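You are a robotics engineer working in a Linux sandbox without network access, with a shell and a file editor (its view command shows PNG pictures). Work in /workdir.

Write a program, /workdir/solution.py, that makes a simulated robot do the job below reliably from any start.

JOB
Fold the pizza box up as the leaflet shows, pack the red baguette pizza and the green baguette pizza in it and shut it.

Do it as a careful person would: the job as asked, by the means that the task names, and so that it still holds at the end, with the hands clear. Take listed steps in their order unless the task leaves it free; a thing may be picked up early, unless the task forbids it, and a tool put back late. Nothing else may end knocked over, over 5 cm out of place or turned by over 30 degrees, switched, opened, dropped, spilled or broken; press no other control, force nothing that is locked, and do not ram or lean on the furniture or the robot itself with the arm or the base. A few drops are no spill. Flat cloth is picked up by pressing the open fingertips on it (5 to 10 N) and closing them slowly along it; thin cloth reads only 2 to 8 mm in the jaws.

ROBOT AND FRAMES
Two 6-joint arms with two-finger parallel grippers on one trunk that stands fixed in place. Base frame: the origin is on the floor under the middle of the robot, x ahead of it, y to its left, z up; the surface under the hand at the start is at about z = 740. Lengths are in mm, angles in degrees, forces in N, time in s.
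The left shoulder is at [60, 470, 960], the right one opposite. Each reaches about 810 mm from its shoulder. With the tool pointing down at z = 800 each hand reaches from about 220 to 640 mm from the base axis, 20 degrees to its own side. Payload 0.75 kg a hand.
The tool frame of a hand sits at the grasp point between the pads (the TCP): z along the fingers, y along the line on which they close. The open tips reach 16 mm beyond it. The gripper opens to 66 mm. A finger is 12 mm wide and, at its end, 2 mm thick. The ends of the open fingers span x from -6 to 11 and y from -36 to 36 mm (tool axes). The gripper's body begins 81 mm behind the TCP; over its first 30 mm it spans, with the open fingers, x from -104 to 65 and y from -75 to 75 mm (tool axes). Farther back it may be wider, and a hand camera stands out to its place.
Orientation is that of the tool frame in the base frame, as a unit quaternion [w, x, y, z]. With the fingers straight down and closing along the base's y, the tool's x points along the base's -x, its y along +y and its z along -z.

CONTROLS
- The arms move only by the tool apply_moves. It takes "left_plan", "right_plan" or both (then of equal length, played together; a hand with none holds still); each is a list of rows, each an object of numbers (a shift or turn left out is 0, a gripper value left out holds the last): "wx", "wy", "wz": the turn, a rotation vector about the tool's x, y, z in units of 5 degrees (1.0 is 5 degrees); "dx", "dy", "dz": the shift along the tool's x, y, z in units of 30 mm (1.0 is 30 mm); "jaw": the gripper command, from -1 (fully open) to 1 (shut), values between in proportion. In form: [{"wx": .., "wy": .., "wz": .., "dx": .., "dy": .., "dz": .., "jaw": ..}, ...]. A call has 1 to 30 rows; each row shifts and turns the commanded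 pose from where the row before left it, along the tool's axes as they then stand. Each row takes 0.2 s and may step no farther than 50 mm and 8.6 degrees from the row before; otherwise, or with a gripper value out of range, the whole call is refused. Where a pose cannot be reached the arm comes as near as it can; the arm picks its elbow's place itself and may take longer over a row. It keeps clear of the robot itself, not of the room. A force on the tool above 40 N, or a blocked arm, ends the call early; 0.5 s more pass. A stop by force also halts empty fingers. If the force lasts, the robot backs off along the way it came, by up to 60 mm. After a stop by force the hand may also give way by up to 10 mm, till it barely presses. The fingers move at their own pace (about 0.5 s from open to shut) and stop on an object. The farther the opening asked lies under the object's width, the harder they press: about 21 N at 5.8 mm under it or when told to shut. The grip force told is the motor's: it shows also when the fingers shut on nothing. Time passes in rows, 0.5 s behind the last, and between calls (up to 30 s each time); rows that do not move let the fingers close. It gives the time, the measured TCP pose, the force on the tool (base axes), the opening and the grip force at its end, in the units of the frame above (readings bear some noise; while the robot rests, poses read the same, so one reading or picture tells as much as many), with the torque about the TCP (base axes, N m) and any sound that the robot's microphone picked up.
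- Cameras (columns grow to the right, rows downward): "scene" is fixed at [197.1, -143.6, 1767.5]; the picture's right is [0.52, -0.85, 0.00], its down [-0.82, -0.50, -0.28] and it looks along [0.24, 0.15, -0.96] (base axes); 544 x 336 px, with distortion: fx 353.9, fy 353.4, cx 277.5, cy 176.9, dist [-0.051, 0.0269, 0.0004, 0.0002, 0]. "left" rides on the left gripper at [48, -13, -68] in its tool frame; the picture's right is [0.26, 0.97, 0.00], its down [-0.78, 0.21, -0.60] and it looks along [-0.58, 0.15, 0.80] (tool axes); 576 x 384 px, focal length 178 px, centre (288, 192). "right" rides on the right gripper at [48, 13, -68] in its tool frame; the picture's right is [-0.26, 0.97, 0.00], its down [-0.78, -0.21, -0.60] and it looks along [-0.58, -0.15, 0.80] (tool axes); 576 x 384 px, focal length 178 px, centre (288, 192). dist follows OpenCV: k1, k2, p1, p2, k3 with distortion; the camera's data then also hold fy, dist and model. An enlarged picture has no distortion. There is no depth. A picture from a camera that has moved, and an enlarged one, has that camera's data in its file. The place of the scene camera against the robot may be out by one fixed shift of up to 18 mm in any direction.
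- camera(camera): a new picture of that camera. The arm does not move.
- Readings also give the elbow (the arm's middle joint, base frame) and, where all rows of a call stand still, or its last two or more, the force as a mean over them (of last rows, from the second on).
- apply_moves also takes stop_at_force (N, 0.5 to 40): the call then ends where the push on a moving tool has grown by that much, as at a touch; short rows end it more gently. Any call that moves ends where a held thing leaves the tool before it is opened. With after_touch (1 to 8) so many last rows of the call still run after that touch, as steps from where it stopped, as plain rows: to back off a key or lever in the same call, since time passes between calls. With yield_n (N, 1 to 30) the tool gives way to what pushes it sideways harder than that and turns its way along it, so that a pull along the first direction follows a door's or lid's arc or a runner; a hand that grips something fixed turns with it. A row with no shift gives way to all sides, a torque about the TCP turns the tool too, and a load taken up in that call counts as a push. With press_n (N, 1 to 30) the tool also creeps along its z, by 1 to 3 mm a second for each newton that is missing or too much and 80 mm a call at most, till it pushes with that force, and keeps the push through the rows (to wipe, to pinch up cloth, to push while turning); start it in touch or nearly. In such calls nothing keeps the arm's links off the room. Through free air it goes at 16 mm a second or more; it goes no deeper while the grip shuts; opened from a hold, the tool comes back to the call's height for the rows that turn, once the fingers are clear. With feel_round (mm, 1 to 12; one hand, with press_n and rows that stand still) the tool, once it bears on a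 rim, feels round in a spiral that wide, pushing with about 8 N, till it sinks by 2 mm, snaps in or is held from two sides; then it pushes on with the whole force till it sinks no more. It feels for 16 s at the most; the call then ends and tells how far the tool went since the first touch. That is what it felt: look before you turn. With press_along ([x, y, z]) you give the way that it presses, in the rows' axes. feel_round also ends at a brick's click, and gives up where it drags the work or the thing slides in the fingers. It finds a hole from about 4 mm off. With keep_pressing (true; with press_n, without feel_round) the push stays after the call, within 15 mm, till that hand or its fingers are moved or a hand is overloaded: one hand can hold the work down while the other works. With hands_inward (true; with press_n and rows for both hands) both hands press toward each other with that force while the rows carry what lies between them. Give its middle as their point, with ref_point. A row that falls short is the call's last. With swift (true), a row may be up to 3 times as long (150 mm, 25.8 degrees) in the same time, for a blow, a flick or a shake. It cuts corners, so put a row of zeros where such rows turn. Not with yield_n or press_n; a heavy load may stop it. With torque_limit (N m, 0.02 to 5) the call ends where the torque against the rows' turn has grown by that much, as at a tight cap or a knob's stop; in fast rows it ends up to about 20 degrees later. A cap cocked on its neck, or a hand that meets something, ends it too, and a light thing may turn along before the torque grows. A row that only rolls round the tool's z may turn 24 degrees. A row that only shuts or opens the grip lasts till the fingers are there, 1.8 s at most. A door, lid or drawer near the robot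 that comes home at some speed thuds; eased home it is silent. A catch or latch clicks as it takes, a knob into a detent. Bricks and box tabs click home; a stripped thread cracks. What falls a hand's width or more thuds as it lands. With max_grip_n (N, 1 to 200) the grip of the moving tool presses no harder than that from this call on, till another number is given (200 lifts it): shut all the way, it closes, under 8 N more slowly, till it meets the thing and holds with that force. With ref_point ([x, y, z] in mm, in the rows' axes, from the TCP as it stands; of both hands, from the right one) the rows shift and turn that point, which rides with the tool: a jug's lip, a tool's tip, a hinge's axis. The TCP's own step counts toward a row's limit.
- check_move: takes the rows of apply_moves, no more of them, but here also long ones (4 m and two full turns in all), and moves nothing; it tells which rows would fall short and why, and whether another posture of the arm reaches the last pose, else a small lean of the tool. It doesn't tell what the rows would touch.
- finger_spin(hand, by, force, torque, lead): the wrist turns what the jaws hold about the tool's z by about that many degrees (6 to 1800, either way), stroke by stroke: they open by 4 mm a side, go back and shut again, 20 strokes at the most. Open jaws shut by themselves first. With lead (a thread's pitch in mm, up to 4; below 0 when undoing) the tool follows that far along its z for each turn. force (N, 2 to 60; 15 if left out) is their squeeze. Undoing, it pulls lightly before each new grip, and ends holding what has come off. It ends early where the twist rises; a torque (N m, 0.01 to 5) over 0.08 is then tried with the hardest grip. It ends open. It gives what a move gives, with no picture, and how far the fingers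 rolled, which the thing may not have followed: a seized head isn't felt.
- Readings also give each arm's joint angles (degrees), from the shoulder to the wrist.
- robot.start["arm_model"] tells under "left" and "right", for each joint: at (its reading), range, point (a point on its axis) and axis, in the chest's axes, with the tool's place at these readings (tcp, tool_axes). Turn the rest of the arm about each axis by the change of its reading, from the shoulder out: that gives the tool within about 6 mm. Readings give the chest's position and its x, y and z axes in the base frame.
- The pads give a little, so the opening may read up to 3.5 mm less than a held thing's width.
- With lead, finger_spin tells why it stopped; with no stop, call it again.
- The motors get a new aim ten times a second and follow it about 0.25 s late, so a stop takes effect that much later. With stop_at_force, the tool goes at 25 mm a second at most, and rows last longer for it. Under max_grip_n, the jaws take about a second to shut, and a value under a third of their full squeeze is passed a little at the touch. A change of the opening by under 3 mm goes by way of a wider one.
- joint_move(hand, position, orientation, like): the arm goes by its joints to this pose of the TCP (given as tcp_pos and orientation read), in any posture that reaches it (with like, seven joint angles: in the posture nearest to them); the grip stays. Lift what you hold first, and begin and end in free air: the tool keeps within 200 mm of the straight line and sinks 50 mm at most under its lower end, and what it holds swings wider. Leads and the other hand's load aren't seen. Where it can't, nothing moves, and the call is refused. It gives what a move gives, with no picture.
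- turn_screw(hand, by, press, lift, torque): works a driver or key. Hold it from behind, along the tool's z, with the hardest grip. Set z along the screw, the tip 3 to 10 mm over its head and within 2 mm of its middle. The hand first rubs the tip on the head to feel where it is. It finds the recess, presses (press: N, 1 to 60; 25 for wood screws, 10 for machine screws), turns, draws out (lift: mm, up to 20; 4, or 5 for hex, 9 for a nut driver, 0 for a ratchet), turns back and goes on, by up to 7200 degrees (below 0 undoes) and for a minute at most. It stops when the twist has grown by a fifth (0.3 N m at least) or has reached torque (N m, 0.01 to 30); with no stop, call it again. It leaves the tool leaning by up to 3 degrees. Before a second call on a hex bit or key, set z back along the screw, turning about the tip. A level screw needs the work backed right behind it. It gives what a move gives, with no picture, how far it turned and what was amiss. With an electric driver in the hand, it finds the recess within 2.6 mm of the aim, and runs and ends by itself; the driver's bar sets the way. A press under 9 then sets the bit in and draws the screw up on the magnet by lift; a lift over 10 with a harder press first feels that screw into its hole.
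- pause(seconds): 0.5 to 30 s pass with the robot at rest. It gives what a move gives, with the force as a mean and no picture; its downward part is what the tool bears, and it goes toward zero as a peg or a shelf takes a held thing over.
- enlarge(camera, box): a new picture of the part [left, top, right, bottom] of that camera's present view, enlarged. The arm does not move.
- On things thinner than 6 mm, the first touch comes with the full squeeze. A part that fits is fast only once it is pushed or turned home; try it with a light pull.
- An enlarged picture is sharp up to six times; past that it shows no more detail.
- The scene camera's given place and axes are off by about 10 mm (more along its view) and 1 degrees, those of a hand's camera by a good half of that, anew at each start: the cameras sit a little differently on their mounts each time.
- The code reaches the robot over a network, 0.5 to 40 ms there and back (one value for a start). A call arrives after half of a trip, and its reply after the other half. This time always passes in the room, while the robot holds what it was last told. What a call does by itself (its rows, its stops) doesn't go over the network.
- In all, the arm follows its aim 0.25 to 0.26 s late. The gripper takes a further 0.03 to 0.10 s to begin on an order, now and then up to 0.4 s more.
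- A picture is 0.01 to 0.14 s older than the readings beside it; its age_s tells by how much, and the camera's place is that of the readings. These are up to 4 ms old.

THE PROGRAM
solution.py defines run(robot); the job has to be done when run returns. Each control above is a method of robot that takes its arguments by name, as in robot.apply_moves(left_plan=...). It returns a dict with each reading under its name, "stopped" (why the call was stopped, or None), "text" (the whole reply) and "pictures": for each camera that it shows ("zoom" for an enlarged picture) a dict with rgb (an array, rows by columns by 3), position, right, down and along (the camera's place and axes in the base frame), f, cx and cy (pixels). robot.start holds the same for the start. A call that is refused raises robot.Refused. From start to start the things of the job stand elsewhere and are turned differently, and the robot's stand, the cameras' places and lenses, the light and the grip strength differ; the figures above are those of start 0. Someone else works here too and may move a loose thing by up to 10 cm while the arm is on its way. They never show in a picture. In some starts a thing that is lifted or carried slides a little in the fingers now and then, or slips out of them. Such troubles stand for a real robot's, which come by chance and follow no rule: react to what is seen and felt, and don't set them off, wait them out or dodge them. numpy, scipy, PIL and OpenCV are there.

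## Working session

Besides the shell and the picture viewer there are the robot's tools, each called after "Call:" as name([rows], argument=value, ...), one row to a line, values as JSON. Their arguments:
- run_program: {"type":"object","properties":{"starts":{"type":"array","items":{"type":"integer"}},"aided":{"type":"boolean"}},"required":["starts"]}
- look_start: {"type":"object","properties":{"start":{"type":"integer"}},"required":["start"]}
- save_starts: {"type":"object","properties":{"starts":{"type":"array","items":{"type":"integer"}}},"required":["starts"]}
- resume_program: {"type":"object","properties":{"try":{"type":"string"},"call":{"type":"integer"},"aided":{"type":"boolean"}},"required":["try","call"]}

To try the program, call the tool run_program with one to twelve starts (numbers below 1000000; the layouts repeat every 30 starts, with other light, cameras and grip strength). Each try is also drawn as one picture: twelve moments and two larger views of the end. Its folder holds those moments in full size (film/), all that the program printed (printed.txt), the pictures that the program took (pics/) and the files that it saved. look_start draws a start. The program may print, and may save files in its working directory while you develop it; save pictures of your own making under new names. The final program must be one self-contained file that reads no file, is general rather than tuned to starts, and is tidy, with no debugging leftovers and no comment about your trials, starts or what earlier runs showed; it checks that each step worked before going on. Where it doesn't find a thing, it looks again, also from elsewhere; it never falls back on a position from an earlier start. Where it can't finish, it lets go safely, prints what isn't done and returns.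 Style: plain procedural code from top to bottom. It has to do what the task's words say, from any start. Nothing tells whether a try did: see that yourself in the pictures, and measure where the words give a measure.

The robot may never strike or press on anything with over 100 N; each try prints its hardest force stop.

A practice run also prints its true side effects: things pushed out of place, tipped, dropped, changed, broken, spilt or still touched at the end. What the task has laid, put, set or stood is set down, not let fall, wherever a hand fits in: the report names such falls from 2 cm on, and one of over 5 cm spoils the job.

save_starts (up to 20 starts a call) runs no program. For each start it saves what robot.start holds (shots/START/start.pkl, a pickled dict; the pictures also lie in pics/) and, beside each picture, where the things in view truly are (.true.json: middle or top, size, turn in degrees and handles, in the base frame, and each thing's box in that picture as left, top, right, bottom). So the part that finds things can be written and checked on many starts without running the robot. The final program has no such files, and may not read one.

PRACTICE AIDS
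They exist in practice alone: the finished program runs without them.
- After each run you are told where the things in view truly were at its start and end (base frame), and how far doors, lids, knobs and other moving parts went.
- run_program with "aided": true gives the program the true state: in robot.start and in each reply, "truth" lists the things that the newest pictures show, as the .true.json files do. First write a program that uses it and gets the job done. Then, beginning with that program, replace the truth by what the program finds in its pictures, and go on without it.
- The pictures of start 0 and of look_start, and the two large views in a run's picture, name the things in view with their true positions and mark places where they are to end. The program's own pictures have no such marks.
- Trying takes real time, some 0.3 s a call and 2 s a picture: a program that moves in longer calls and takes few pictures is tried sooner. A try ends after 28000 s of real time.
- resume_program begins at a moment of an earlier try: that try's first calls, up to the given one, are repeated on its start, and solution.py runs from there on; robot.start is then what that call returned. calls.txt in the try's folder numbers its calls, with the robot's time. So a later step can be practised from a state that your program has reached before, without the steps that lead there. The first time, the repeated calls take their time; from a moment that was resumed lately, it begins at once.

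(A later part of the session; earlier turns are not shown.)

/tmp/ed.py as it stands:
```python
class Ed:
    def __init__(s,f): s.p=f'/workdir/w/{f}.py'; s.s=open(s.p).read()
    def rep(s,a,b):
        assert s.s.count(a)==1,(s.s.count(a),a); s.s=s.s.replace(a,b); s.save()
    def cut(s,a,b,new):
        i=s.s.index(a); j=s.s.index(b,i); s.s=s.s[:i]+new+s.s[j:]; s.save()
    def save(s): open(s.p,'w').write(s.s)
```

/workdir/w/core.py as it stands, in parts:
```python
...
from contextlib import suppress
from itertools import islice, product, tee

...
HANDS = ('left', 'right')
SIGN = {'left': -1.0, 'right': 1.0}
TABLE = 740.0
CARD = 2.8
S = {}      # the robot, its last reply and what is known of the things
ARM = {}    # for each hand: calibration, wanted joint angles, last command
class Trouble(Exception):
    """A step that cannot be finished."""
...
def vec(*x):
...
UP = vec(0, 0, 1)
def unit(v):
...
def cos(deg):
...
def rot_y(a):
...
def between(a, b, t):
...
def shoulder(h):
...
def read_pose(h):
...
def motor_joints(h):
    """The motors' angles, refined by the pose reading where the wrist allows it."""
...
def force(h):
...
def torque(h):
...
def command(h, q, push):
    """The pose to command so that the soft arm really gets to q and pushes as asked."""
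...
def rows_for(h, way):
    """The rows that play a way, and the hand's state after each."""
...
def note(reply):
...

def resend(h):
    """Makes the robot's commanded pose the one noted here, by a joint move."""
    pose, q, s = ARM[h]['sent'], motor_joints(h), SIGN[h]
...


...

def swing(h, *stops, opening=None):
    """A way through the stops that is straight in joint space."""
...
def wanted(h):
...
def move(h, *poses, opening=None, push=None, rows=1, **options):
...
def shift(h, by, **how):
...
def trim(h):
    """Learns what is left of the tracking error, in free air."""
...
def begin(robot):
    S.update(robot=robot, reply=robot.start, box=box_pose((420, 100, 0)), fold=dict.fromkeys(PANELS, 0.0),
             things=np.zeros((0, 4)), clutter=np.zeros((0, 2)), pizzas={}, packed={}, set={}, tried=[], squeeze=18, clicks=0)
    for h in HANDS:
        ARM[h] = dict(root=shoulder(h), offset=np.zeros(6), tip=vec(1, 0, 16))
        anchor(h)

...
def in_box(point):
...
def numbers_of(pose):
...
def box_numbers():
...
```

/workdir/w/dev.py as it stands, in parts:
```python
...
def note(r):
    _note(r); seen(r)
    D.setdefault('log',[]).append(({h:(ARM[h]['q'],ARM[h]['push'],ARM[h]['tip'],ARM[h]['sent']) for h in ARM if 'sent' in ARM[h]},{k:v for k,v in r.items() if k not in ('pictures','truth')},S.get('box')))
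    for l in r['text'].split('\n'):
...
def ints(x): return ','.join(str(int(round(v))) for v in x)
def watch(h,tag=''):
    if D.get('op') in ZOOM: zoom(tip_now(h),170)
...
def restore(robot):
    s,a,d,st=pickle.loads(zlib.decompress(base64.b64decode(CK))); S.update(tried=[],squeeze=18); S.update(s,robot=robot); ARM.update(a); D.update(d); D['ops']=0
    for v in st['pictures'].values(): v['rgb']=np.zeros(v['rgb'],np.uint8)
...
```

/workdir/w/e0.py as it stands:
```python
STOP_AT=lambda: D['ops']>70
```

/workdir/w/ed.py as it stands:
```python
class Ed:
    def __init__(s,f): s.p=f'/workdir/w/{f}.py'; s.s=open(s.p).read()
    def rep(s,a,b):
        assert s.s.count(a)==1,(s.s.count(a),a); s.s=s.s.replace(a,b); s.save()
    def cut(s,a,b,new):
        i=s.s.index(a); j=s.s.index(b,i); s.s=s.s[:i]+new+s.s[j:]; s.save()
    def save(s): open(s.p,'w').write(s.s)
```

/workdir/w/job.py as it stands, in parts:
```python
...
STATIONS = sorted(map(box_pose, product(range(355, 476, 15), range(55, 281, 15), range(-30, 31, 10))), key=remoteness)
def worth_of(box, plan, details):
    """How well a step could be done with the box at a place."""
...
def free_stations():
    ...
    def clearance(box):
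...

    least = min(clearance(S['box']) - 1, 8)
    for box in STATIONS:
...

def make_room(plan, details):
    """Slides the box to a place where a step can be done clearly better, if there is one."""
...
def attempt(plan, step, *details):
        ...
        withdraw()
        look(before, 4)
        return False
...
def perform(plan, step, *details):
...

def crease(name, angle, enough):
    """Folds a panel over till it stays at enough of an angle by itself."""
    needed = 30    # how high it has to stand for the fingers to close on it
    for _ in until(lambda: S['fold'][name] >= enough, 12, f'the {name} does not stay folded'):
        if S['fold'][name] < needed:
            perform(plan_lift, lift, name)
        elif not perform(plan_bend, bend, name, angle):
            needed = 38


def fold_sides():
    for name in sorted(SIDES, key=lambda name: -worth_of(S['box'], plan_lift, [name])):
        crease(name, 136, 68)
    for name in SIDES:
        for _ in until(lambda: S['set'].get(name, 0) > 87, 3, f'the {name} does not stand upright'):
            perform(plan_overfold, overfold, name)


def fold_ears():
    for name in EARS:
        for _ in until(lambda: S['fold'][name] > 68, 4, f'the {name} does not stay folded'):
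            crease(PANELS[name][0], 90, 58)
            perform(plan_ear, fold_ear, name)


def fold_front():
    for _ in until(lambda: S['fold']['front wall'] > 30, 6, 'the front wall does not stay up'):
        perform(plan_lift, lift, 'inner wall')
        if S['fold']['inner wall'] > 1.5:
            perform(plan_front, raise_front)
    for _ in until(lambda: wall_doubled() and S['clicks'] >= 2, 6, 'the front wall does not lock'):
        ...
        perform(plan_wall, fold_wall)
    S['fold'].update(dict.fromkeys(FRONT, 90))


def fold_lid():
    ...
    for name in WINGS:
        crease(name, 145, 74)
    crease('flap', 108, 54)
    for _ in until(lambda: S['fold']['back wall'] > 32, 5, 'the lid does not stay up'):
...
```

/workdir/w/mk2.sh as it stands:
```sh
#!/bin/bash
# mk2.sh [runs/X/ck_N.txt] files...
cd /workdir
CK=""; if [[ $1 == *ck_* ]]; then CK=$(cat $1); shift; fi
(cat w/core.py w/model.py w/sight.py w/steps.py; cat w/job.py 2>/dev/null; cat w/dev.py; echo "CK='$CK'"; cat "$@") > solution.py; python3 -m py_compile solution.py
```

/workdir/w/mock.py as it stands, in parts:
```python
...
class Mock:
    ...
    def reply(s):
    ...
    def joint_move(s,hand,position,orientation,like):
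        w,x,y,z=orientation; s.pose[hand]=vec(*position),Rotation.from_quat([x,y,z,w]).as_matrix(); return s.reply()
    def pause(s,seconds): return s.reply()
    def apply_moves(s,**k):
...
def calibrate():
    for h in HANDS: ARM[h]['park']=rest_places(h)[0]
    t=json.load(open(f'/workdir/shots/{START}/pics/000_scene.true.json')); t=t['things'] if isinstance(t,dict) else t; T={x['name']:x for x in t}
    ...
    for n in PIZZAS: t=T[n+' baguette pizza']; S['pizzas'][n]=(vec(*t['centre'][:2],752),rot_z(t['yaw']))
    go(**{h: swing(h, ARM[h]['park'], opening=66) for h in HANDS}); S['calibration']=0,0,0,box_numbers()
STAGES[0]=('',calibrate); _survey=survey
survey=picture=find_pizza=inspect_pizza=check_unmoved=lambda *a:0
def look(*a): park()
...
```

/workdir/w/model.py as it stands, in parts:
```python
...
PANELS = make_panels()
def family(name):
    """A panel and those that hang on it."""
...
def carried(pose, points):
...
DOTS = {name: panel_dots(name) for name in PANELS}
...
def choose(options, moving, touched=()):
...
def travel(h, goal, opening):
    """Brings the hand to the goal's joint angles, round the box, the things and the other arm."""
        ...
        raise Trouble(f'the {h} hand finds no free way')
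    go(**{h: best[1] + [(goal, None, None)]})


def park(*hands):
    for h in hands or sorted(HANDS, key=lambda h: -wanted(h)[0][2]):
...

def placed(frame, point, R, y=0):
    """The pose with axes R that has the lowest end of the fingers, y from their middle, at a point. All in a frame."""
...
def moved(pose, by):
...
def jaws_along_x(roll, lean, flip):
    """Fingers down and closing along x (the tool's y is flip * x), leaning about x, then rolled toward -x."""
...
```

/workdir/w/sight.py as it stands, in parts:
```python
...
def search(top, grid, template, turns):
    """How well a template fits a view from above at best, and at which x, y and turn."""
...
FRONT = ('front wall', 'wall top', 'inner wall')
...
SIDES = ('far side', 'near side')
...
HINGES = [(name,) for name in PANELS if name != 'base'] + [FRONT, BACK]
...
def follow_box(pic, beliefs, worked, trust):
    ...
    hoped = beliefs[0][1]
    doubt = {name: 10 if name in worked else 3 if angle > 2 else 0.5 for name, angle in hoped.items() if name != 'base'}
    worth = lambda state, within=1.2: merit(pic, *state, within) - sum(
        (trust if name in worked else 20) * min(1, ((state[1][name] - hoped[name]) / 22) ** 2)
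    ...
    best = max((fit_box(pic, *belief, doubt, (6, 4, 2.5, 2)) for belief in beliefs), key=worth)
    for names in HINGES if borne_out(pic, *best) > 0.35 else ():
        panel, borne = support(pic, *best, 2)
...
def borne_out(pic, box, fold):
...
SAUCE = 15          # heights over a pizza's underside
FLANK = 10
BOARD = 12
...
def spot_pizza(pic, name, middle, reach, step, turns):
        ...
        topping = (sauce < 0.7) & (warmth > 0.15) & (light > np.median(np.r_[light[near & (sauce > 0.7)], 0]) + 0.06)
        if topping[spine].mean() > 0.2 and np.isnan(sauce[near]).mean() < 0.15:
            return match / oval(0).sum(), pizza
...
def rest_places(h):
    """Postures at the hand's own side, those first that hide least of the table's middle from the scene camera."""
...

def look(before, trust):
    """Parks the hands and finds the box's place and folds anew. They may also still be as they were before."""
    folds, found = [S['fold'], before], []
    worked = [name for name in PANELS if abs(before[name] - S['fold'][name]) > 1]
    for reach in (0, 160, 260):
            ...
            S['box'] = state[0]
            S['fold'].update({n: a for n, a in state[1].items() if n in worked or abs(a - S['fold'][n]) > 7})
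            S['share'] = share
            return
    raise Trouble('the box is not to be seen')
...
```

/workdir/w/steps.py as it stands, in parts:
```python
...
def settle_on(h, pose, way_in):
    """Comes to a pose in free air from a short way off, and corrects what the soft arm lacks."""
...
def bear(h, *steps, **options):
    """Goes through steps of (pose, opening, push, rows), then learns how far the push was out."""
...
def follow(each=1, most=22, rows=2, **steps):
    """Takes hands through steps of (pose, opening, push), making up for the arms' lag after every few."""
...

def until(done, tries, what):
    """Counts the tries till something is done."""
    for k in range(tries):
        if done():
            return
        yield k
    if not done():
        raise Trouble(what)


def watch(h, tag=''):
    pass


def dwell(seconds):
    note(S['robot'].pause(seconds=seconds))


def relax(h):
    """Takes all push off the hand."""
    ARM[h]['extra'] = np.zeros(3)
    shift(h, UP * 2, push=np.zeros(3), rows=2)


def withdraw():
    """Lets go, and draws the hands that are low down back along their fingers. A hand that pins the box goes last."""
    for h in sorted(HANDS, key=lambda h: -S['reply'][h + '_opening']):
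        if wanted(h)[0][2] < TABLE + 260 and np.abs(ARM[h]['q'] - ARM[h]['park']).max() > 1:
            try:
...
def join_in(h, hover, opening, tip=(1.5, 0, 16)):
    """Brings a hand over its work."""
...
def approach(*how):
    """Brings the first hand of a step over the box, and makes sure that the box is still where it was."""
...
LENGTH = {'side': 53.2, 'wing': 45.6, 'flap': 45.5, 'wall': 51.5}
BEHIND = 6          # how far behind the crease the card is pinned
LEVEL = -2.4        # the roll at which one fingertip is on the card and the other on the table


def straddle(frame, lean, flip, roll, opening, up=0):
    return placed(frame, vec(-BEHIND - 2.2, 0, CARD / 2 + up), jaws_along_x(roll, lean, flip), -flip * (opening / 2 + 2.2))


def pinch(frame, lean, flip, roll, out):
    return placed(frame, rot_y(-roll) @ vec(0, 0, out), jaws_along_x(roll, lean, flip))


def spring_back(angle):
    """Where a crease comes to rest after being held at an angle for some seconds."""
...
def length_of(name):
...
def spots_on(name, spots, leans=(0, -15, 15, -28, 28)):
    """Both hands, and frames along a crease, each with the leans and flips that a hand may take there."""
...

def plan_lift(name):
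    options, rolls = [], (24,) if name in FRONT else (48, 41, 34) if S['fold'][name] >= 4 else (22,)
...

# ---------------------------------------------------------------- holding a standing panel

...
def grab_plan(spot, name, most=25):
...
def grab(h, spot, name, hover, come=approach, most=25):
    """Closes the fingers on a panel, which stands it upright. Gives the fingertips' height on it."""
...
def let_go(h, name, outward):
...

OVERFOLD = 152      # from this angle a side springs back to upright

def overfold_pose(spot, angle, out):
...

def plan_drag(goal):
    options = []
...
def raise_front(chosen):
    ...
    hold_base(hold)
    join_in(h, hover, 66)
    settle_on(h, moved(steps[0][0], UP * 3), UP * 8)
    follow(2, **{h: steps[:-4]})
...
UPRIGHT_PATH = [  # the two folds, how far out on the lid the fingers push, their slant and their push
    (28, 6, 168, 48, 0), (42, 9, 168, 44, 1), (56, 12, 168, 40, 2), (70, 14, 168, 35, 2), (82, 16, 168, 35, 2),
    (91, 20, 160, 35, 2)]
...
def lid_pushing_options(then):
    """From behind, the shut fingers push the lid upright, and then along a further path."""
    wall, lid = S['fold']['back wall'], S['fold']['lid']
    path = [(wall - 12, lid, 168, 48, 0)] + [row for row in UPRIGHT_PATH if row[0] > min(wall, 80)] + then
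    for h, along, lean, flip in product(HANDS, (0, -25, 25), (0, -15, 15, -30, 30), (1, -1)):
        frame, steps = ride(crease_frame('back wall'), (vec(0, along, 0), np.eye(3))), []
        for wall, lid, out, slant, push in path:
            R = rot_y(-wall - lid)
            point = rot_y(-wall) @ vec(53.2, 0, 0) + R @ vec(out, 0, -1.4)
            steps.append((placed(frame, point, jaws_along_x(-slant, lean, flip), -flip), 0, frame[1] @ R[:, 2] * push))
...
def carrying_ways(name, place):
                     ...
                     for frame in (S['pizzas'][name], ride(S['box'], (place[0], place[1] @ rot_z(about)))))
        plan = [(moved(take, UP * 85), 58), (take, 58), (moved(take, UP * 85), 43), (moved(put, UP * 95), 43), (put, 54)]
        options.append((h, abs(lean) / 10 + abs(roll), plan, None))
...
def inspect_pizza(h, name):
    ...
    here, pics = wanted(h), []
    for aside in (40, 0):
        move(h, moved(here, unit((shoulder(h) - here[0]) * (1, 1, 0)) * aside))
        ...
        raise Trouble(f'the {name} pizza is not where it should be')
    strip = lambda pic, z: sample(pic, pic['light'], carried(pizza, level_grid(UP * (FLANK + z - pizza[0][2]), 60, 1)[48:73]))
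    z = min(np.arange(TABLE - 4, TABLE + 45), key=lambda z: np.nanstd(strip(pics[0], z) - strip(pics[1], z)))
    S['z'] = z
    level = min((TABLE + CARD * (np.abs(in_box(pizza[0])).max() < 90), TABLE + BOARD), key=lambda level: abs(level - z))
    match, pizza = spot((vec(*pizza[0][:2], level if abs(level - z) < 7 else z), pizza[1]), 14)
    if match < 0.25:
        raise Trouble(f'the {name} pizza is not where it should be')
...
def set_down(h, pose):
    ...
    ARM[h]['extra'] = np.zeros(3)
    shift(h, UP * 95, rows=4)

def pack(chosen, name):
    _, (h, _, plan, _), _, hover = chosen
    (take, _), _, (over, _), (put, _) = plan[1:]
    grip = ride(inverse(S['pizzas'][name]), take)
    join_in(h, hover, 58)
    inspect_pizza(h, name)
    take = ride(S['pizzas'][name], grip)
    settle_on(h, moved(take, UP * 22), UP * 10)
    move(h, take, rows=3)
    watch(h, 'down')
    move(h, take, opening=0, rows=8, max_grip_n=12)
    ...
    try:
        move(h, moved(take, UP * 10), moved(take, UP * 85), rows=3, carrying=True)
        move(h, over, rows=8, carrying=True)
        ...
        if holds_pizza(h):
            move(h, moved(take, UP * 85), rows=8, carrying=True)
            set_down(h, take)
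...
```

```bash
cd /workdir; mkdir -p w/bak087; cp w/*.py w/bak087/; cat > /tmp/p1.py <<'E'
exec(open('/workdir/w/ed.py').read())
e=Ed('core')
e.rep("from itertools import islice, product, tee","from itertools import groupby, islice, product, tee")
e.cut("def resend(h):","def swing(h,",'''def lose_track():
    """A stop puts the commanded poses back to about where the hands are."""
    for h in HANDS:
        ARM[h].update(sent=read_pose(h), sure=False)


def send(h, q, push=None):
    """Commands a posture outright, by a joint move, so that rows start from a known pose again."""
    pose, j, s = command(h, q, push), q - ARM[h]['offset'], SIGN[h]
    x, y, z, w = Rotation.from_matrix(pose[1]).as_quat().tolist()
    with suppress(S['robot'].Refused):
        note(S['robot'].joint_move(hand=h, position=pose[0].tolist(), orientation=[w, x, y, z],
                                   like=vec(s * j[0], j[1], 0, j[2], s * j[3], j[4], s * j[5]).tolist()))
        ARM[h].update(sent=pose, sure=True)
        if S['reply']['stopped']:
            lose_track()


def anchor():
    """Starts afresh from where the hands are."""
    lose_track()
    for h in HANDS:
        ARM[h].update(q=motor_joints(h) + ARM[h]['offset'], lead=np.zeros(6), bias=np.zeros(6), extra=np.zeros(3))
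        send(h, ARM[h]['q'], np.zeros(3))


def resume():
    """Brings the commands back to what was wanted before a stop. A hard push is built up anew in rows."""
    lose_track()
    pushes = {h: ARM[h]['push'] for h in HANDS if np.linalg.norm(ARM[h]['push']) > 12}
    for h in HANDS:
        send(h, ARM[h]['q'], np.zeros(3) if h in pushes else None)
    if pushes:
        go(**{h: [(ARM[h]['q'], None, push * part) for part in (0.35, 0.7, 1)] for h, push in pushes.items()})


def go(left=None, right=None, carrying=False, **options):
    """Plays the ways together. Card that slides out from between the fingers is no reason to stop."""
    ways = {h: list(w) for h, w in (('left', left), ('right', right)) if w}
    count, done = max(map(len, ways.values())), 0
    for way in ways.values():
        way += [(way[-1][0], None, None)] * (count - len(way))
    while done < count:
        plans = {h: rows_for(h, way[done:done + 30]) for h, way in ways.items()}
        note(S['robot'].apply_moves(**{h + '_plan': plans[h][0] for h in ways}, **options))
        stop = S['reply']['stopped'] or ''
        if 'left the tool' in stop and not carrying:
            row = min(int(re.search(r'\\d+|$', stop).group() or 30), 30, count - done)
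            for h in ways:
                ARM[h].update(plans[h][1][row - 1])
            resume()
            done += row
        elif stop or 'short by' in S['reply']['text']:
            anchor()
            raise Trouble(f"the arm stopped: {stop or 'it fell short'}")
        else:
            done += 30


def sweep(h, way):
    """Plays a way through free air. Rows can lose the arm where its wrist is straight, so joint moves do that part."""
    bends = np.abs([ARM[h]['q'][4]] + [q[4] for q, _, _ in way])
    for straight, group in groupby(zip(np.minimum(bends[:-1], bends[1:]) < 7, way), key=lambda entry: entry[0]):
        part = [step for _, step in group]
        if not straight:
            go(**{h: part})
        for q, _, _ in part[(len(part) - 1) % 4::4] if straight else ():
            send(h, q)
            if S['reply']['stopped']:
                anchor()
                raise Trouble(f'the {h} arm was stopped on its way')
    if not ARM[h]['sure']:
        send(h, ARM[h]['q'])


''')
e.rep("tried=[], squeeze=18, clicks=0)","tried=[], fixed=(), clicks=0)")
e.rep("""tip=vec(1, 0, 16))
        anchor(h)""","""tip=vec(1, 0, 16))
    anchor()""")

e=Ed('model')
e.rep("go(**{h: best[1] + [(goal, None, None)]})","sweep(h, best[1] + [(goal, opening, None)])")
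e.cut("def park(*hands):","def placed(",'''def until(done, tries, what):
    """Counts the tries till something is done."""
    for k in range(tries):
        if done():
            return
        yield k
    if not done():
        raise Trouble(what)


def parked(h):
    return np.abs(ARM[h]['q'] - ARM[h]['park']).max() < 1


def park(*hands):
    for h in hands or sorted(HANDS, key=lambda h: -wanted(h)[0][2]):
        for k in until(lambda: parked(h), 5, f'the {h} hand cannot get clear'):
            ARM[h]['bias'] = np.zeros(6)
            with suppress(Trouble):
                shift(h, UP * 25 - wanted(h)[1][:, 2] * 10) if k else None
            with suppress(Trouble):
                travel(h, ARM[h]['park'], 66)


''')

e=Ed('steps')
e.cut("def until(done","def watch(","")
e.rep("and np.abs(ARM[h]['q'] - ARM[h]['park']).max() > 1:","and not parked(h):")
e.cut("BEHIND = 6","def pinch(",'''LEVEL = -2.4        # the roll at which one fingertip is on the card and the other on the table


def straddle(spot, roll, span, opening, up=0):
    """The pose with the fingers on either side of a panel's span, rolled about the inner fingertip."""
    frame, lean, flip = spot
    point = vec((span - opening) / 2 - 2.2, 0, CARD / 2 + up)
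    return placed(frame, point, jaws_along_x(roll, lean, flip), -flip * (opening / 2 + 2.2))


''')
e.cut("def plan_lift(name):","# ---------------------------------------------------------------- holding a standing panel",'''def span_of(name):
    return length_of(name) * cos(S['fold'][name])


def plan_lift(name):
    options, span = [], span_of(name)
    rolls = (24,) if name in FRONT else (48, 41, 34) if S['fold'][name] >= 4 else (22,)
    for (h, cost, spot), roll in product(spots_on(name, (0, -20, 20, -40, 40)), rolls):
        last = straddle(spot, roll, span, span - 4)
        plan = [(straddle(spot, LEVEL, span, 64, up), 64) for up in (60, 0)] + [(last, span - 4), (moved(last, UP * 40), 64)]
        if carried(spot[0], (length_of(name) + 6, 0, 0))[0] > S['edge'] + 12:
            options.append((h, cost + (rolls[0] - roll) / 4, plan, (spot, roll)))
    return choose(options, family(name))


def level_out(h, pose, out, push):
    """Rolls the hand till the outer fingertip bears on the table too. Gives that roll."""
    for roll in LEVEL + 0.3 - 0.55 * np.arange(5):
        bear(h, (pose(roll), None, push, 2))
        lever = (torque(h) @ np.cross(out, UP) - 16 * force(h) @ out) / max(force(h)[2], 5)
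        watch(h, f'level {roll:.1f} {lever:.0f}')
        if lever > -15:
            break
    return roll


def lift(chosen, name):
    """Grips a panel between its crease and its edge, rolls it up and holds it, so that it only partly springs back."""
    _, (h, _, _, (spot, roll)), _, hover = chosen
    rest, span, out, firm = S['fold'][name], span_of(name), spot[0][1][:, 0], ARM[h]['firmness']
    pose = lambda roll: straddle(spot, roll, span, S['reply'][h + '_opening'])
    wide, start = min(65.5, span + 12), LEVEL + (0.3 if rest < 4 else 1.2)
    push = -UP * (20 + 3 * out @ unit(spot[0][0] - shoulder(h))) - out * 4
    approach(h, hover, wide, (1.5, -spot[2] * 27, 16))
    settle_on(h, moved(pose(start), UP * 3), UP * 5)
    bear(h, (pose(start), None, -UP * 2, 2), (pose(start), None, -UP * 13, 2))
    watch(h, f'landed {spot[1:]} {roll} {firm:.1f}')
    if rest < 4:    # the outer finger has to meet the edge just over the table
        start = level_out(h, pose, out, push) - 0.1
    # The inner finger slides lightly over the crease, and only then is pressed down so that it catches in it.
    order = span - 3.5 - min(9.5, 16 / firm)
    bear(h, *[(pose(start), opening, -UP * 7, rows) for opening, rows in ((None, 2), ((wide + span - 3) / 2, 2), (span - 3, 4))])
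    watch(h, 'light')
    bear(h, (pose(start), None, push, 3), (pose(start), order, push, 5))
    watch(h, 'grip')
    gripped = lambda: S['reply'][h + '_finger_force'] > 3 or rest >= 15
    if not gripped():
        raise Trouble(f'the {name} slid under the fingers')
    for angle in np.linspace(0, roll, int(roll / 13) + 2)[1:]:
        felt, tighter = S['reply'][h + '_finger_force'], None
        if felt < 15 - 2 * firm and order > span - 15:
            tighter = order = order - 3.2
            felt += 3 * firm
        bear(h, (pose(angle), tighter, -out * 0.25 * felt - UP * np.clip(0.7 * felt + 6.5, 15, 26), 4))
        watch(h, angle)
        if not gripped():
            S['fold'][name] = max(rest, spring_back(rest + angle - 6)) + 1.2
            raise Trouble(f'the {name} slipped from the fingers')
    dwell(5)
    S['fold'][name] = spring_back(rest + roll + 3)
    relax(h)
    shift(h, UP * 14, opening=65.5, rows=2)
    shift(h, UP * 40)


''')
e.cut("OVERFOLD = 152","def plan_drag(",'''def overfold_pose(spot, name, angle, out):
    """The hand rolls only part of the way. Beyond that, the outer fingertip presses on the panel's back."""
    half = CARD / 2 + (length_of(name) - out) * np.tan(np.radians(angle - 132)) / 2
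    return placed(spot[0], rot_y(-angle) @ vec(out, 0, -CARD / 2), jaws_along_x(42, *spot[1:]), spot[2] * half)


def plan_overfold(name, angle):
    return choose([(h, cost, grab_plan(spot, name, 10) + [(overfold_pose(spot, name, angle, length_of(name) - 10), 6)], spot)
                   for h, cost, spot in spots_on(name, (0, -20, 20, -40, 40))], family(name))


def overfold(chosen, name, angle):
    """Takes a creased panel by its edge and presses it well over, so that it stands upright afterwards."""
    _, (h, _, _, spot), _, hover = chosen
    out, push = grab(h, spot, name, hover, most=10), spot[0][1] @ vec(-0.3, 0, -1) * (18 if name in SIDES else 13)
    for roll in (21, 42):
        move(h, pinch(*spot, roll, out), push=-UP * roll / 4, rows=4)
        trim(h)
        watch(h, roll)
    path = [(138, None, 0.6), (145, None, 0.8), (angle - 2, 5, 1)] + [(angle, None, 1)] * 6
    follow(rows=3, most=17, **{h: [(overfold_pose(spot, name, a, out), opening, push * part) for a, opening, part in path]})
    ARM[h]['bias'] = np.zeros(6)
    move(h, overfold_pose(spot, name, 135, out), push=-UP * 3, rows=3)
    move(h, pinch(*spot, 22, out), pinch(*spot, 0, out), push=np.zeros(3), rows=3)
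    S['set'][name] = S['fold'][name] = spring_back(angle)
    S['fold'].update(dict.fromkeys(family(name)[1:], -20))
    let_go(h, name, np.zeros(3))


''')
e.rep("""    wall, lid = S['fold']['back wall'], S['fold']['lid']
    path = [(wall - 12, lid, 168, 48, 0)] + [row for row in UPRIGHT_PATH if row[0] > min(wall, 80)] + then
""","""    now = S['fold']['back wall']
    path = [(now - 12, 0, 168, 48, 0)] + [row for row in UPRIGHT_PATH if row[0] > min(now, 80)] + then
""")
e.rep("R = rot_y(-wall - lid)\n            point = rot_y(-wall) @ vec(53.2","R = rot_y(-wall - max(lid, min(S['fold']['lid'], 55)))\n            point = rot_y(-wall) @ vec(53.2")
e.rep("plan = [(moved(take, UP * 85), 58), (take, 58), (moved(take, UP * 85), 43), (moved(put, UP * 95), 43), (put, 54)]",
      "plan = [(moved(take, UP * 80), 62), (take, 62), (moved(take, UP * 72), 43), (moved(put, UP * 82), 43), (put, 54)]")
e.rep("for aside in (40, 0):","for aside in (60, 0):")
e.rep("UP * (FLANK + z","UP * (TOPPING + z")
e.rep("""    level = min((TABLE + CARD * (np.abs(in_box(pizza[0])).max() < 90), TABLE + BOARD), key=lambda level: abs(level - z))
    match, pizza = spot((vec(*pizza[0][:2], level if abs(level - z) < 7 else z), pizza[1]), 14)
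""","""    levels = [TABLE + CARD] if np.abs(in_box(pizza[0])).max() < 90 else [TABLE + BOARD, TABLE]
    level = next((level for level in levels if abs(level - z) < 8), z)
    match, pizza = spot((vec(*pizza[0][:2], level), pizza[1]), 14)
""")
e.rep("    shift(h, UP * 95, rows=4)","    shift(h, UP * 85, rows=4)")
e.rep("(take, _), _, (over, _), (put, _) = plan[1:]","take, _, over, put = (pose for pose, _ in plan[1:])")
e.rep("join_in(h, hover, 58)\n","join_in(h, hover, 66)\n")
e.rep("    move(h, take, rows=3)\n    watch(h, 'down')","    move(h, take, opening=62, rows=3)\n    watch(h, 'down')")
e.rep("moved(take, UP * 10), moved(take, UP * 85), rows=3","moved(take, UP * 10), moved(take, UP * 72), rows=3")
e.rep("move(h, moved(take, UP * 85), rows=8, carrying=True)","move(h, moved(take, UP * 72), rows=8, carrying=True)")

e=Ed('sight')
e.rep("doubt = {name: 10 if name in worked else 3 if angle > 2 else 0.5 for name, angle in hoped.items() if name != 'base'}",
      "doubt = {name: 10 if name in worked else 3 if angle > 2 else 0.5 for name, angle in hoped.items()\n             if name not in ('base', *S['fixed'])}")
e.rep("for names in HINGES if borne_out(pic, *best) > 0.35 else ():","for names in [names for names in HINGES if names[0] in doubt] if borne_out(pic, *best) > 0.35 else ():")
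e.rep("FLANK = 10","TOPPING = 17")
e.rep("if topping[spine].mean() > 0.2 and np.isnan(sauce[near]).mean() < 0.15:",
      "unseen = np.isnan(sauce[near]).mean()\n        if unseen < 0.4 if reach < 50 else unseen < 0.15 and topping[spine].mean() > 0.2:")
e.rep("def look(before, trust):","def look(before, trust, touched=()):")
e.rep("if abs(before[name] - S['fold'][name]) > 1]","if abs(before[name] - S['fold'][name]) > 1 or name in touched]")
e.rep("""            S['fold'].update({n: a for n, a in state[1].items() if n in worked or abs(a - S['fold'][n]) > 7})
""","""            S['fold'].update({n: a for n, a in state[1].items()
                              if n in worked or abs(a - S['fold'][n]) > (7 if S['fold'][n] else 16)})
""")
e.rep("""    go(**{h: swing(h, ARM[h]['park'], opening=66) for h in HANDS})
""","""    go(**{h: swing(h, *[ARM[h]['park']] * 6, opening=0) for h in HANDS})
    for h in HANDS:     # newtons of grip for each millimetre that the jaws are told to close further
        ARM[h]['firmness'] = np.clip(S['reply'][h + '_finger_force'] / 7.6, 1.5, 4)
""")

e=Ed('job')
e.cut("    least = min(clearance","def make_room",'''    present = clearance(S['box'])
    for box in STATIONS:
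        if carried(box, DOTS['base'])[:, 0].min() > S['edge'] + 3 and clearance(box) > 12:
            far = np.linalg.norm((numbers_of(box) - box_numbers()) * (1, 1, 5))
            if all(clearance(between(S['box'], box, d / far)) > min(8, present - 1 + d / 10) for d in np.arange(12, far, 12)):
                yield box


''')
e.rep("        look(before, 4)","        look(before, 4, [name for name in PANELS if name in details[:1] and before[name] >= 4])")
e.cut("def crease(name","def fold_ears",'''def crease(name, angle, enough):
    """Folds a panel over till it stays at enough of an angle by itself."""
    needed = 29    # how high it has to stand for the fingers to close on it
    for _ in until(lambda: S['fold'][name] >= enough, 12, f'the {name} does not stay folded'):
        rest = S['fold'][name]
        if rest < needed:
            perform(plan_lift, lift, name)
        elif not perform(plan_bend, bend, name, angle):
            needed = min(45, rest + 3)


def stand_up(name, angle, enough):
    """Presses a creased panel well over, a little farther each time, till it stands upright by itself."""
    upright = lambda less: S['set'].get(name, 0) > 87 and S['fold'][name] > enough - less
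    for more in (0, 2, 4, 6):
        if not upright(more):
            crease(name, 110, 50)
            perform(plan_overfold, overfold, name, angle + more)
    if not upright(8):
        raise Trouble(f'the {name} does not stand upright')


def fold_sides():
    for name in sorted(SIDES, key=lambda name: -worth_of(S['box'], plan_lift, [name])):
        crease(name, 110, 52)
    for name in SIDES:
        stand_up(name, 152, 72)


''')
e.rep("""    S['fold'].update(dict.fromkeys(FRONT, 90))
""","""    S['fold'].update(dict.fromkeys(FRONT, 90))
    S['fixed'] = FRONT
""")
e.rep("""        crease(name, 145, 74)
""","""        stand_up(name, 155, 88)
""")
e=Ed('dev')
e.rep("S.update(tried=[],squeeze=18); S.update(s,robot=robot); ARM.update(a);","S.update(tried=[],fixed=()); S.update(s,robot=robot); ARM.update({h:{'firmness':2.6,'sure':True,**a[h]} for h in a});")
s=open('/workdir/w/mock.py').read()
s=s.replace("for h in HANDS: ARM[h]['park']=rest_places(h)[0]","for h in HANDS: ARM[h].update(park=rest_places(h)[0],firmness=2.6)")
s=s.replace("Rotation.from_quat([x,y,z,w]).as_matrix(); return s.reply()","Rotation.from_quat([x,y,z,w]).as_matrix(); j=like; g=SIGN[hand]; s.q[hand]=vec(g*j[0],j[1],j[3],g*j[4],j[5],g*j[6]); return s.reply()")
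open('/workdir/w/mock.py','w').write(s)
E
python3 /tmp/p1.py && (python3 w/mock.py 0 21 9 & python3 w/mock.py 6 3 13; wait)
```

```text
6 [EXC KeyError('q') [('begin', 359), ('anchor', 244), ('send', 232), ('note', 2080)]] [END 0s cpu 1 sim 0 calls 1] 0s
3 [EXC KeyError('q') [('begin', 359), ('anchor', 244), ('send', 232), ('note', 2080)]] [END 0s cpu 1 sim 0 calls 1] 0s
0 [EXC KeyError('q') [('begin', 359), ('anchor', 244), ('send', 232), ('note', 2080)]] [END 0s cpu 1 sim 0 calls 1] 0s
13 [EXC KeyError('q') [('begin', 359), ('anchor', 244), ('send', 232), ('note', 2080)]] [END 0s cpu 1 sim 0 calls 1] 0s
21 [EXC KeyError('q') [('begin', 359), ('anchor', 244), ('send', 232), ('note', 2080)]] [END 0s cpu 1 sim 0 calls 1] 0s
9 [EXC KeyError('q') [('begin', 359), ('anchor', 244), ('send', 232), ('note', 2080)]] [END 0s cpu 1 sim 0 calls 1] 0s
```

```bash
cd /workdir; sed -i "s/for h in ARM if 'sent' in ARM\[h\]/for h in ARM if 'push' in ARM[h]/" w/dev.py;  (python3 w/mock.py 0 21 9 & python3 w/mock.py 6 3 13; wait)
```

```text
0 [cal 0 0.00 0.00 417,54,12 edge 258.0 ['red', 'green'] 3s] >400,100,0 [TEXT click click] >415,100,0 >400,100,-10 packred:r2 packgreen:r4 [DONE] [END 47s cpu 39 sim 0 calls 613] 38s
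6 [cal 0 0.00 0.00 484,218,-5 edge 258.0 ['red', 'green'] 2s] >400,220,0 earfbe:l4 earnbe:l4 >385,220,-20 >385,220,0 >445,220,0 >400,115,0 [TEXT click click] wallr4:r4 >415,115,0 packred:r2 [DONE] [END 106s cpu 92 sim 0 calls 633] 91s
21 [cal 0 0.00 0.00 493,181,-18 edge 210.0 ['red', 'green'] 2s] >385,115,10 >400,130,0 >385,100,0 [TEXT click click] packred:r-2 >400,85,10 packgreen:r-10 [DONE] [END 68s cpu 92 sim 0 calls 637] 53s
3 [cal 0 0.00 0.00 385,139,23 edge 210.0 ['red', 'green'] 2s] >400,145,0 >400,145,-10 >385,100,0 [TEXT click click] packred:r1 packgreen:r1 [DONE] [END 64s cpu 146 sim 0 calls 613] 54s
9 [cal 0 0.00 0.00 494,224,12 edge 258.0 ['red', 'green'] 2s] >415,190,-10 >385,190,-10 >400,190,0 frontr-0:r-0 >400,100,0 [TEXT click click] >415,100,0 >400,100,-10 packred:r2 packgreen:r2 [DONE] [END 62s cpu 145 sim 0 calls 619] 53s
13 [cal 0 0.00 0.00 483,198,-6 edge 258.0 ['red', 'green'] 2s] >385,145,-10 >385,100,0 [TEXT click click] >415,100,0 packred:r-2 >385,85,0 packgreen:r-4 [DONE] [END 65s cpu 205 sim 0 calls 619] 60s
```

```bash
cd /workdir; w/mk2.sh w/e0.py
```

```text
(no output)
```

Call:
run_program(starts=[0,4,7,9,11,12,14,15,16,17,19,20], aided=true)

```text
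start 0: the program ran to its end; ended at 1786 s after 902 calls; force stops 0; side effects: none; picture: runs/088_start0/film.png
truly, at the start (base frame, mm): pizza box middle [417.0, 54.0, 741.0], turned 12.0 degrees; red baguette pizza middle [440.0, -222.0, 761.0], turned 101.0 degrees; pizza box inside top [417.0, 55.0, 743.0], turned 12.0 degrees; green baguette pizza middle [450.0, -290.0, 761.0], turned 96.0 degrees; red napkin middle [386.0, -502.0, 757.0], its own corners [[403.0, -572.0, 741.0], [484.0, -477.0, 764.0], [423.0, -379.0, 741.0], [307.0, -512.0, 741.0]], 34% lying open; pizza box left side middle [302.0, 29.0, 741.0], turned to 0.0 degrees (shut 90.0, open 0.0); pizza box left back ear middle [277.0, 149.0, 741.0], turned to 0.0 degrees (shut 90.0, open 0.0); serving board middle [445.0, -256.0, 746.0], turned 98.0 degrees; pizza box back wall middle [392.0, 174.0, 741.0], turned to -0.0 degrees (shut 90.0, open 0.0); yellow dish cloth middle [614.0, -503.0, 754.0], its own corners [[714.0, -504.0, 751.0], [663.0, -465.0, 741.0], [511.0, -477.0, 741.0], [633.0, -617.0, 742.0]], 37% lying open; pizza box left front ear middle [327.0, -91.0, 741.0], turned to -0.0 degrees (shut 90.0, open 0.0); pizza box front wall middle [443.0, -67.0, 741.0], turned to -0.0 degrees (shut 90.0, open 0.0); pizza box right side middle [533.0, 78.0, 741.0], turned to 0.0 degrees (shut 90.0, open 0.0); pizza box left lid wing middle [262.0, 271.0, 741.0], turned to 0.0 degrees (shut 90.0, open 0.0); pizza box right back ear middle [508.0, 198.0, 741.0], turned to 0.0 degrees (shut 90.0, open 0.0); pizza box lid middle [368.0, 290.0, 741.0], turned to 0.0 degrees (shut 90.0, open 0.0)
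truly, at the end (base frame, mm): pizza box middle [374.0, 119.0, 741.0], turned 0.0 degrees; red baguette pizza middle [410.0, 123.0, 752.0], turned 0.0 degrees; green baguette pizza middle [343.0, 124.0, 752.0], turned 1.0 degrees; red napkin middle [386.0, -502.0, 757.0], its own corners [[403.0, -572.0, 741.0], [484.0, -477.0, 764.0], [423.0, -379.0, 741.0], [307.0, -512.0, 741.0]], 34% lying open; brown pot lid middle [441.0, 552.0, 747.0], turned 90.0 degrees; serving board middle [445.0, -256.0, 746.0], turned 98.0 degrees; brown pot lid middle [441.0, 640.0, 747.0], turned 90.0 degrees; pizza box back wall middle [373.0, 217.0, 768.0], turned to 87.7 degrees (shut 90.0, open 0.0); blue pot lid middle [536.0, 552.0, 747.0], turned 90.0 degrees; pizza box right back ear middle [436.0, 213.0, 768.0], turned to 89.5 degrees (shut 90.0, open 0.0); red pot lid middle [536.0, 640.0, 747.0], turned 90.0 degrees; pizza box lid middle [374.0, 126.0, 791.0], turned to 94.3 degrees (shut 90.0, open 0.0); pizza box left lid wing middle [287.0, 123.0, 770.0], turned to 90.0 degrees (shut 90.0, open 0.0); pizza box left side middle [283.0, 118.0, 768.0], turned to 89.8 degrees (shut 90.0, open 0.0); yellow dish cloth middle [614.0, -503.0, 754.0], its own corners [[714.0, -504.0, 751.0], [663.0, -465.0, 741.0], [511.0, -477.0, 741.0], [633.0, -617.0, 742.0]], 37% lying open
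truly, parts that move: pizza box left side turns from 90 (shut) to 0 (open) degrees: 0 at the start, 0 to 157.9 on the way, 89.8 at the end; pizza box left back ear turns from 90 (shut) to 0 (open) degrees: 0 at the start, -64 to 161.8 on the way, 89.5 at the end; pizza box back wall turns from 90 (shut) to 0 (open) degrees: -0 at the start, -1.2 to 90.6 on the way, 87.7 at the end; pizza box left front ear turns from 90 (shut) to 0 (open) degrees: -0 at the start, -63.6 to 153.3 on the way, 89.6 at the end; pizza box front wall turns from 90 (shut) to 0 (open) degrees: -0 at the start, -0.5 to 90.6 on the way, 89.5 at the end; pizza box right side turns from 90 (shut) to 0 (open) degrees: 0 at the start, 0 to 153.7 on the way, 89.6 at the end; pizza box left lid wing turns from 90 (shut) to 0 (open) degrees: 0 at the start, 0 to 160.6 on the way, 90 at the end; pizza box right back ear turns from 90 (shut) to 0 (open) degrees: 0 at the start, -46.7 to 163.7 on the way, 89.5 at the end
DONE
END 2298s cpu 191 sim 1785.7 calls 902

start 4: the program ran to its end; ended at 567 s after 261 calls; force stops 0; side effects: none; picture: runs/088_start4/film.png
truly, at the start (base frame, mm): pizza box middle [350.0, 154.0, 741.0], turned 17.0 degrees; red baguette pizza middle [501.0, -138.0, 761.0], turned 115.0 degrees; pizza box inside top [349.0, 155.0, 743.0], turned 17.0 degrees; green baguette pizza middle [527.0, -201.0, 761.0], turned 110.0 degrees; pizza box inner wall middle [404.0, -21.0, 741.0], turned to -0.0 degrees (shut 90.0, open 0.0); pizza box left front ear middle [273.0, 2.0, 741.0], turned to -0.0 degrees (shut 90.0, open 0.0); pizza box wall top middle [395.0, 7.0, 741.0], turned to -0.0 degrees (shut 90.0, open 0.0); pizza box back wall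 middle [314.0, 272.0, 741.0], turned to -0.0 degrees (shut 90.0, open 0.0); pizza box front wall middle [386.0, 36.0, 741.0], turned to -0.0 degrees (shut 90.0, open 0.0); pizza box right side middle [463.0, 188.0, 741.0], turned to 0.0 degrees (shut 90.0, open 0.0); pizza box right back ear middle [427.0, 305.0, 741.0], turned to 0.0 degrees (shut 90.0, open 0.0); serving board middle [514.0, -169.0, 746.0], turned 112.0 degrees; pizza box left side middle [237.0, 119.0, 741.0], turned to 0.0 degrees (shut 90.0, open 0.0); pizza box left back ear middle [201.0, 236.0, 741.0], turned to 0.0 degrees (shut 90.0, open 0.0); pizza box right front ear middle [499.0, 71.0, 741.0], turned to -0.0 degrees (shut 90.0, open 0.0); pizza box lid middle [279.0, 384.0, 741.0], turned to -0.0 degrees (shut 90.0, open 0.0)
truly, at the end (base frame, mm): pizza box middle [279.0, 127.0, 741.0], turned 20.0 degrees; red baguette pizza middle [501.0, -138.0, 761.0], turned 115.0 degrees; pizza box inside top [279.0, 129.0, 743.0], turned 20.0 degrees; green baguette pizza middle [527.0, -201.0, 761.0], turned 110.0 degrees; red napkin middle [336.0, -402.0, 757.0], its own corners [[353.0, -472.0, 741.0], [434.0, -377.0, 764.0], [373.0, -279.0, 741.0], [257.0, -412.0, 741.0]], 34% lying open; pizza box lid flap middle [160.0, 461.0, 742.0], turned to 0.0 degrees (shut 90.0, open 0.0); pizza box right lid wing middle [298.0, 394.0, 742.0], turned to 0.1 degrees (shut 90.0, open 0.0); brown pot lid middle [391.0, 652.0, 747.0], turned 90.0 degrees; pizza box lid middle [198.0, 354.0, 742.0], turned to -0.1 degrees (shut 90.0, open 0.0); brown pot lid middle [391.0, 740.0, 747.0], turned 90.0 degrees; blue pot lid middle [486.0, 652.0, 747.0], turned 90.0 degrees; pizza box right back ear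 middle [345.0, 281.0, 756.0], turned to 1.0 degrees (shut 90.0, open 0.0); pizza box left lid wing middle [95.0, 321.0, 742.0], turned to -0.0 degrees (shut 90.0, open 0.0); red pot lid middle [486.0, 740.0, 747.0], turned 90.0 degrees; yellow dish cloth middle [564.0, -403.0, 754.0], its own corners [[664.0, -404.0, 751.0], [613.0, -365.0, 741.0], [461.0, -377.0, 741.0], [583.0, -517.0, 742.0]], 37% lying open; pizza box back wall middle [238.0, 243.0, 742.0], turned to 0.0 degrees (shut 90.0, open 0.0)
truly, parts that move: pizza box inner wall turns from 90 (shut) to 0 (open) degrees: -0 at the start, -0.1 to -0 on the way, -0.1 at the end; pizza box left front ear turns from 90 (shut) to 0 (open) degrees: -0 at the start, -0 to 0.1 on the way, 0.1 at the end; pizza box wall top turns from 90 (shut) to 0 (open) degrees: -0 at the start, -0.1 to -0 on the way, -0.1 at the end; pizza box back wall turns from 90 (shut) to 0 (open) degrees: -0 at the start, -0 to 0.2 on the way, 0 at the end; pizza box front wall turns from 90 (shut) to 0 (open) degrees: -0 at the start, -0 to 0.5 on the way, 0.2 at the end; pizza box right side turns from 90 (shut) to 0 (open) degrees: 0 at the start, 0 to 58.4 on the way, 31.2 at the end; pizza box right back ear turns from 90 (shut) to 0 (open) degrees: 0 at the start, 0 to 1.3 on the way, 1 at the end; pizza box left side turns from 90 (shut) to 0 (open) degrees: 0 at the start, 0 to 0.2 on the way, 0.2 at the end
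EXC Trouble('the far side does not stay folded') [('fold_sides', 1979), ('crease', 1958), ('until', 603)]
END 819s cpu 117 sim 552.4 calls 261

start 7: the program ran to its end; ended at 567 s after 275 calls; force stops 0; side effects: none; picture: runs/088_start7/film.png
truly, at the start (base frame, mm): pizza box middle [454.0, 203.0, 741.0], turned 0.0 degrees; red baguette pizza middle [377.0, -86.0, 761.0], turned 63.0 degrees; pizza box inside top [454.0, 205.0, 743.0], turned 0.0 degrees; green baguette pizza middle [342.0, -145.0, 761.0], turned 58.0 degrees; serving board middle [359.0, -115.0, 746.0], turned 60.0 degrees; pizza box inner wall middle [455.0, 20.0, 741.0], turned to -0.0 degrees (shut 90.0, open 0.0); pizza box left front ear middle [337.0, 80.0, 741.0], turned to -0.0 degrees (shut 90.0, open 0.0); pizza box wall top middle [455.0, 50.0, 741.0], turned to -0.0 degrees (shut 90.0, open 0.0); pizza box left side middle [336.0, 202.0, 741.0], turned to 0.0 degrees (shut 90.0, open 0.0); pizza box front wall middle [455.0, 80.0, 741.0], turned to -0.0 degrees (shut 90.0, open 0.0); red napkin middle [336.0, -352.0, 757.0], its own corners [[353.0, -422.0, 741.0], [434.0, -327.0, 764.0], [373.0, -229.0, 741.0], [257.0, -362.0, 741.0]], 34% lying open; pizza box left back ear middle [336.0, 325.0, 741.0], turned to 0.0 degrees (shut 90.0, open 0.0); pizza box back wall middle [454.0, 326.0, 741.0], turned to -0.0 degrees (shut 90.0, open 0.0); pizza box right front ear middle [573.0, 81.0, 741.0], turned to -0.0 degrees (shut 90.0, open 0.0); yellow dish cloth middle [564.0, -353.0, 754.0], its own corners [[664.0, -354.0, 751.0], [613.0, -315.0, 741.0], [461.0, -327.0, 741.0], [583.0, -467.0, 742.0]], 37% lying open; pizza box right side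 middle [572.0, 203.0, 741.0], turned to 0.0 degrees (shut 90.0, open 0.0)
truly, at the end (base frame, mm): pizza box middle [512.0, 189.0, 741.0], turned -2.0 degrees; red baguette pizza middle [377.0, -86.0, 761.0], turned 63.0 degrees; pizza box inside top [512.0, 191.0, 743.0], turned -2.0 degrees; green baguette pizza middle [342.0, -145.0, 761.0], turned 58.0 degrees; red napkin middle [336.0, -352.0, 757.0], its own corners [[353.0, -422.0, 741.0], [434.0, -327.0, 764.0], [373.0, -229.0, 741.0], [257.0, -362.0, 741.0]], 34% lying open; pizza box left lid wing middle [412.0, 437.0, 742.0], turned to 1.0 degrees (shut 90.0, open 0.0); pizza box left back ear middle [410.0, 315.0, 763.0], turned to 0.4 degrees (shut 90.0, open 0.0); yellow dish cloth middle [564.0, -353.0, 754.0], its own corners [[664.0, -354.0, 751.0], [613.0, -315.0, 741.0], [461.0, -327.0, 741.0], [583.0, -467.0, 742.0]], 37% lying open; serving board middle [359.0, -115.0, 746.0], turned 60.0 degrees; brown pot lid middle [391.0, 702.0, 747.0], turned 90.0 degrees; pizza box lid middle [520.0, 431.0, 741.0], turned to -0.0 degrees (shut 90.0, open 0.0); pizza box lid flap middle [524.0, 544.0, 742.0], turned to 0.0 degrees (shut 90.0, open 0.0); pizza box left side middle [406.0, 193.0, 763.0], turned to 55.2 degrees (shut 90.0, open 0.0); pizza box back wall middle [516.0, 313.0, 741.0], turned to 0.0 degrees (shut 90.0, open 0.0)
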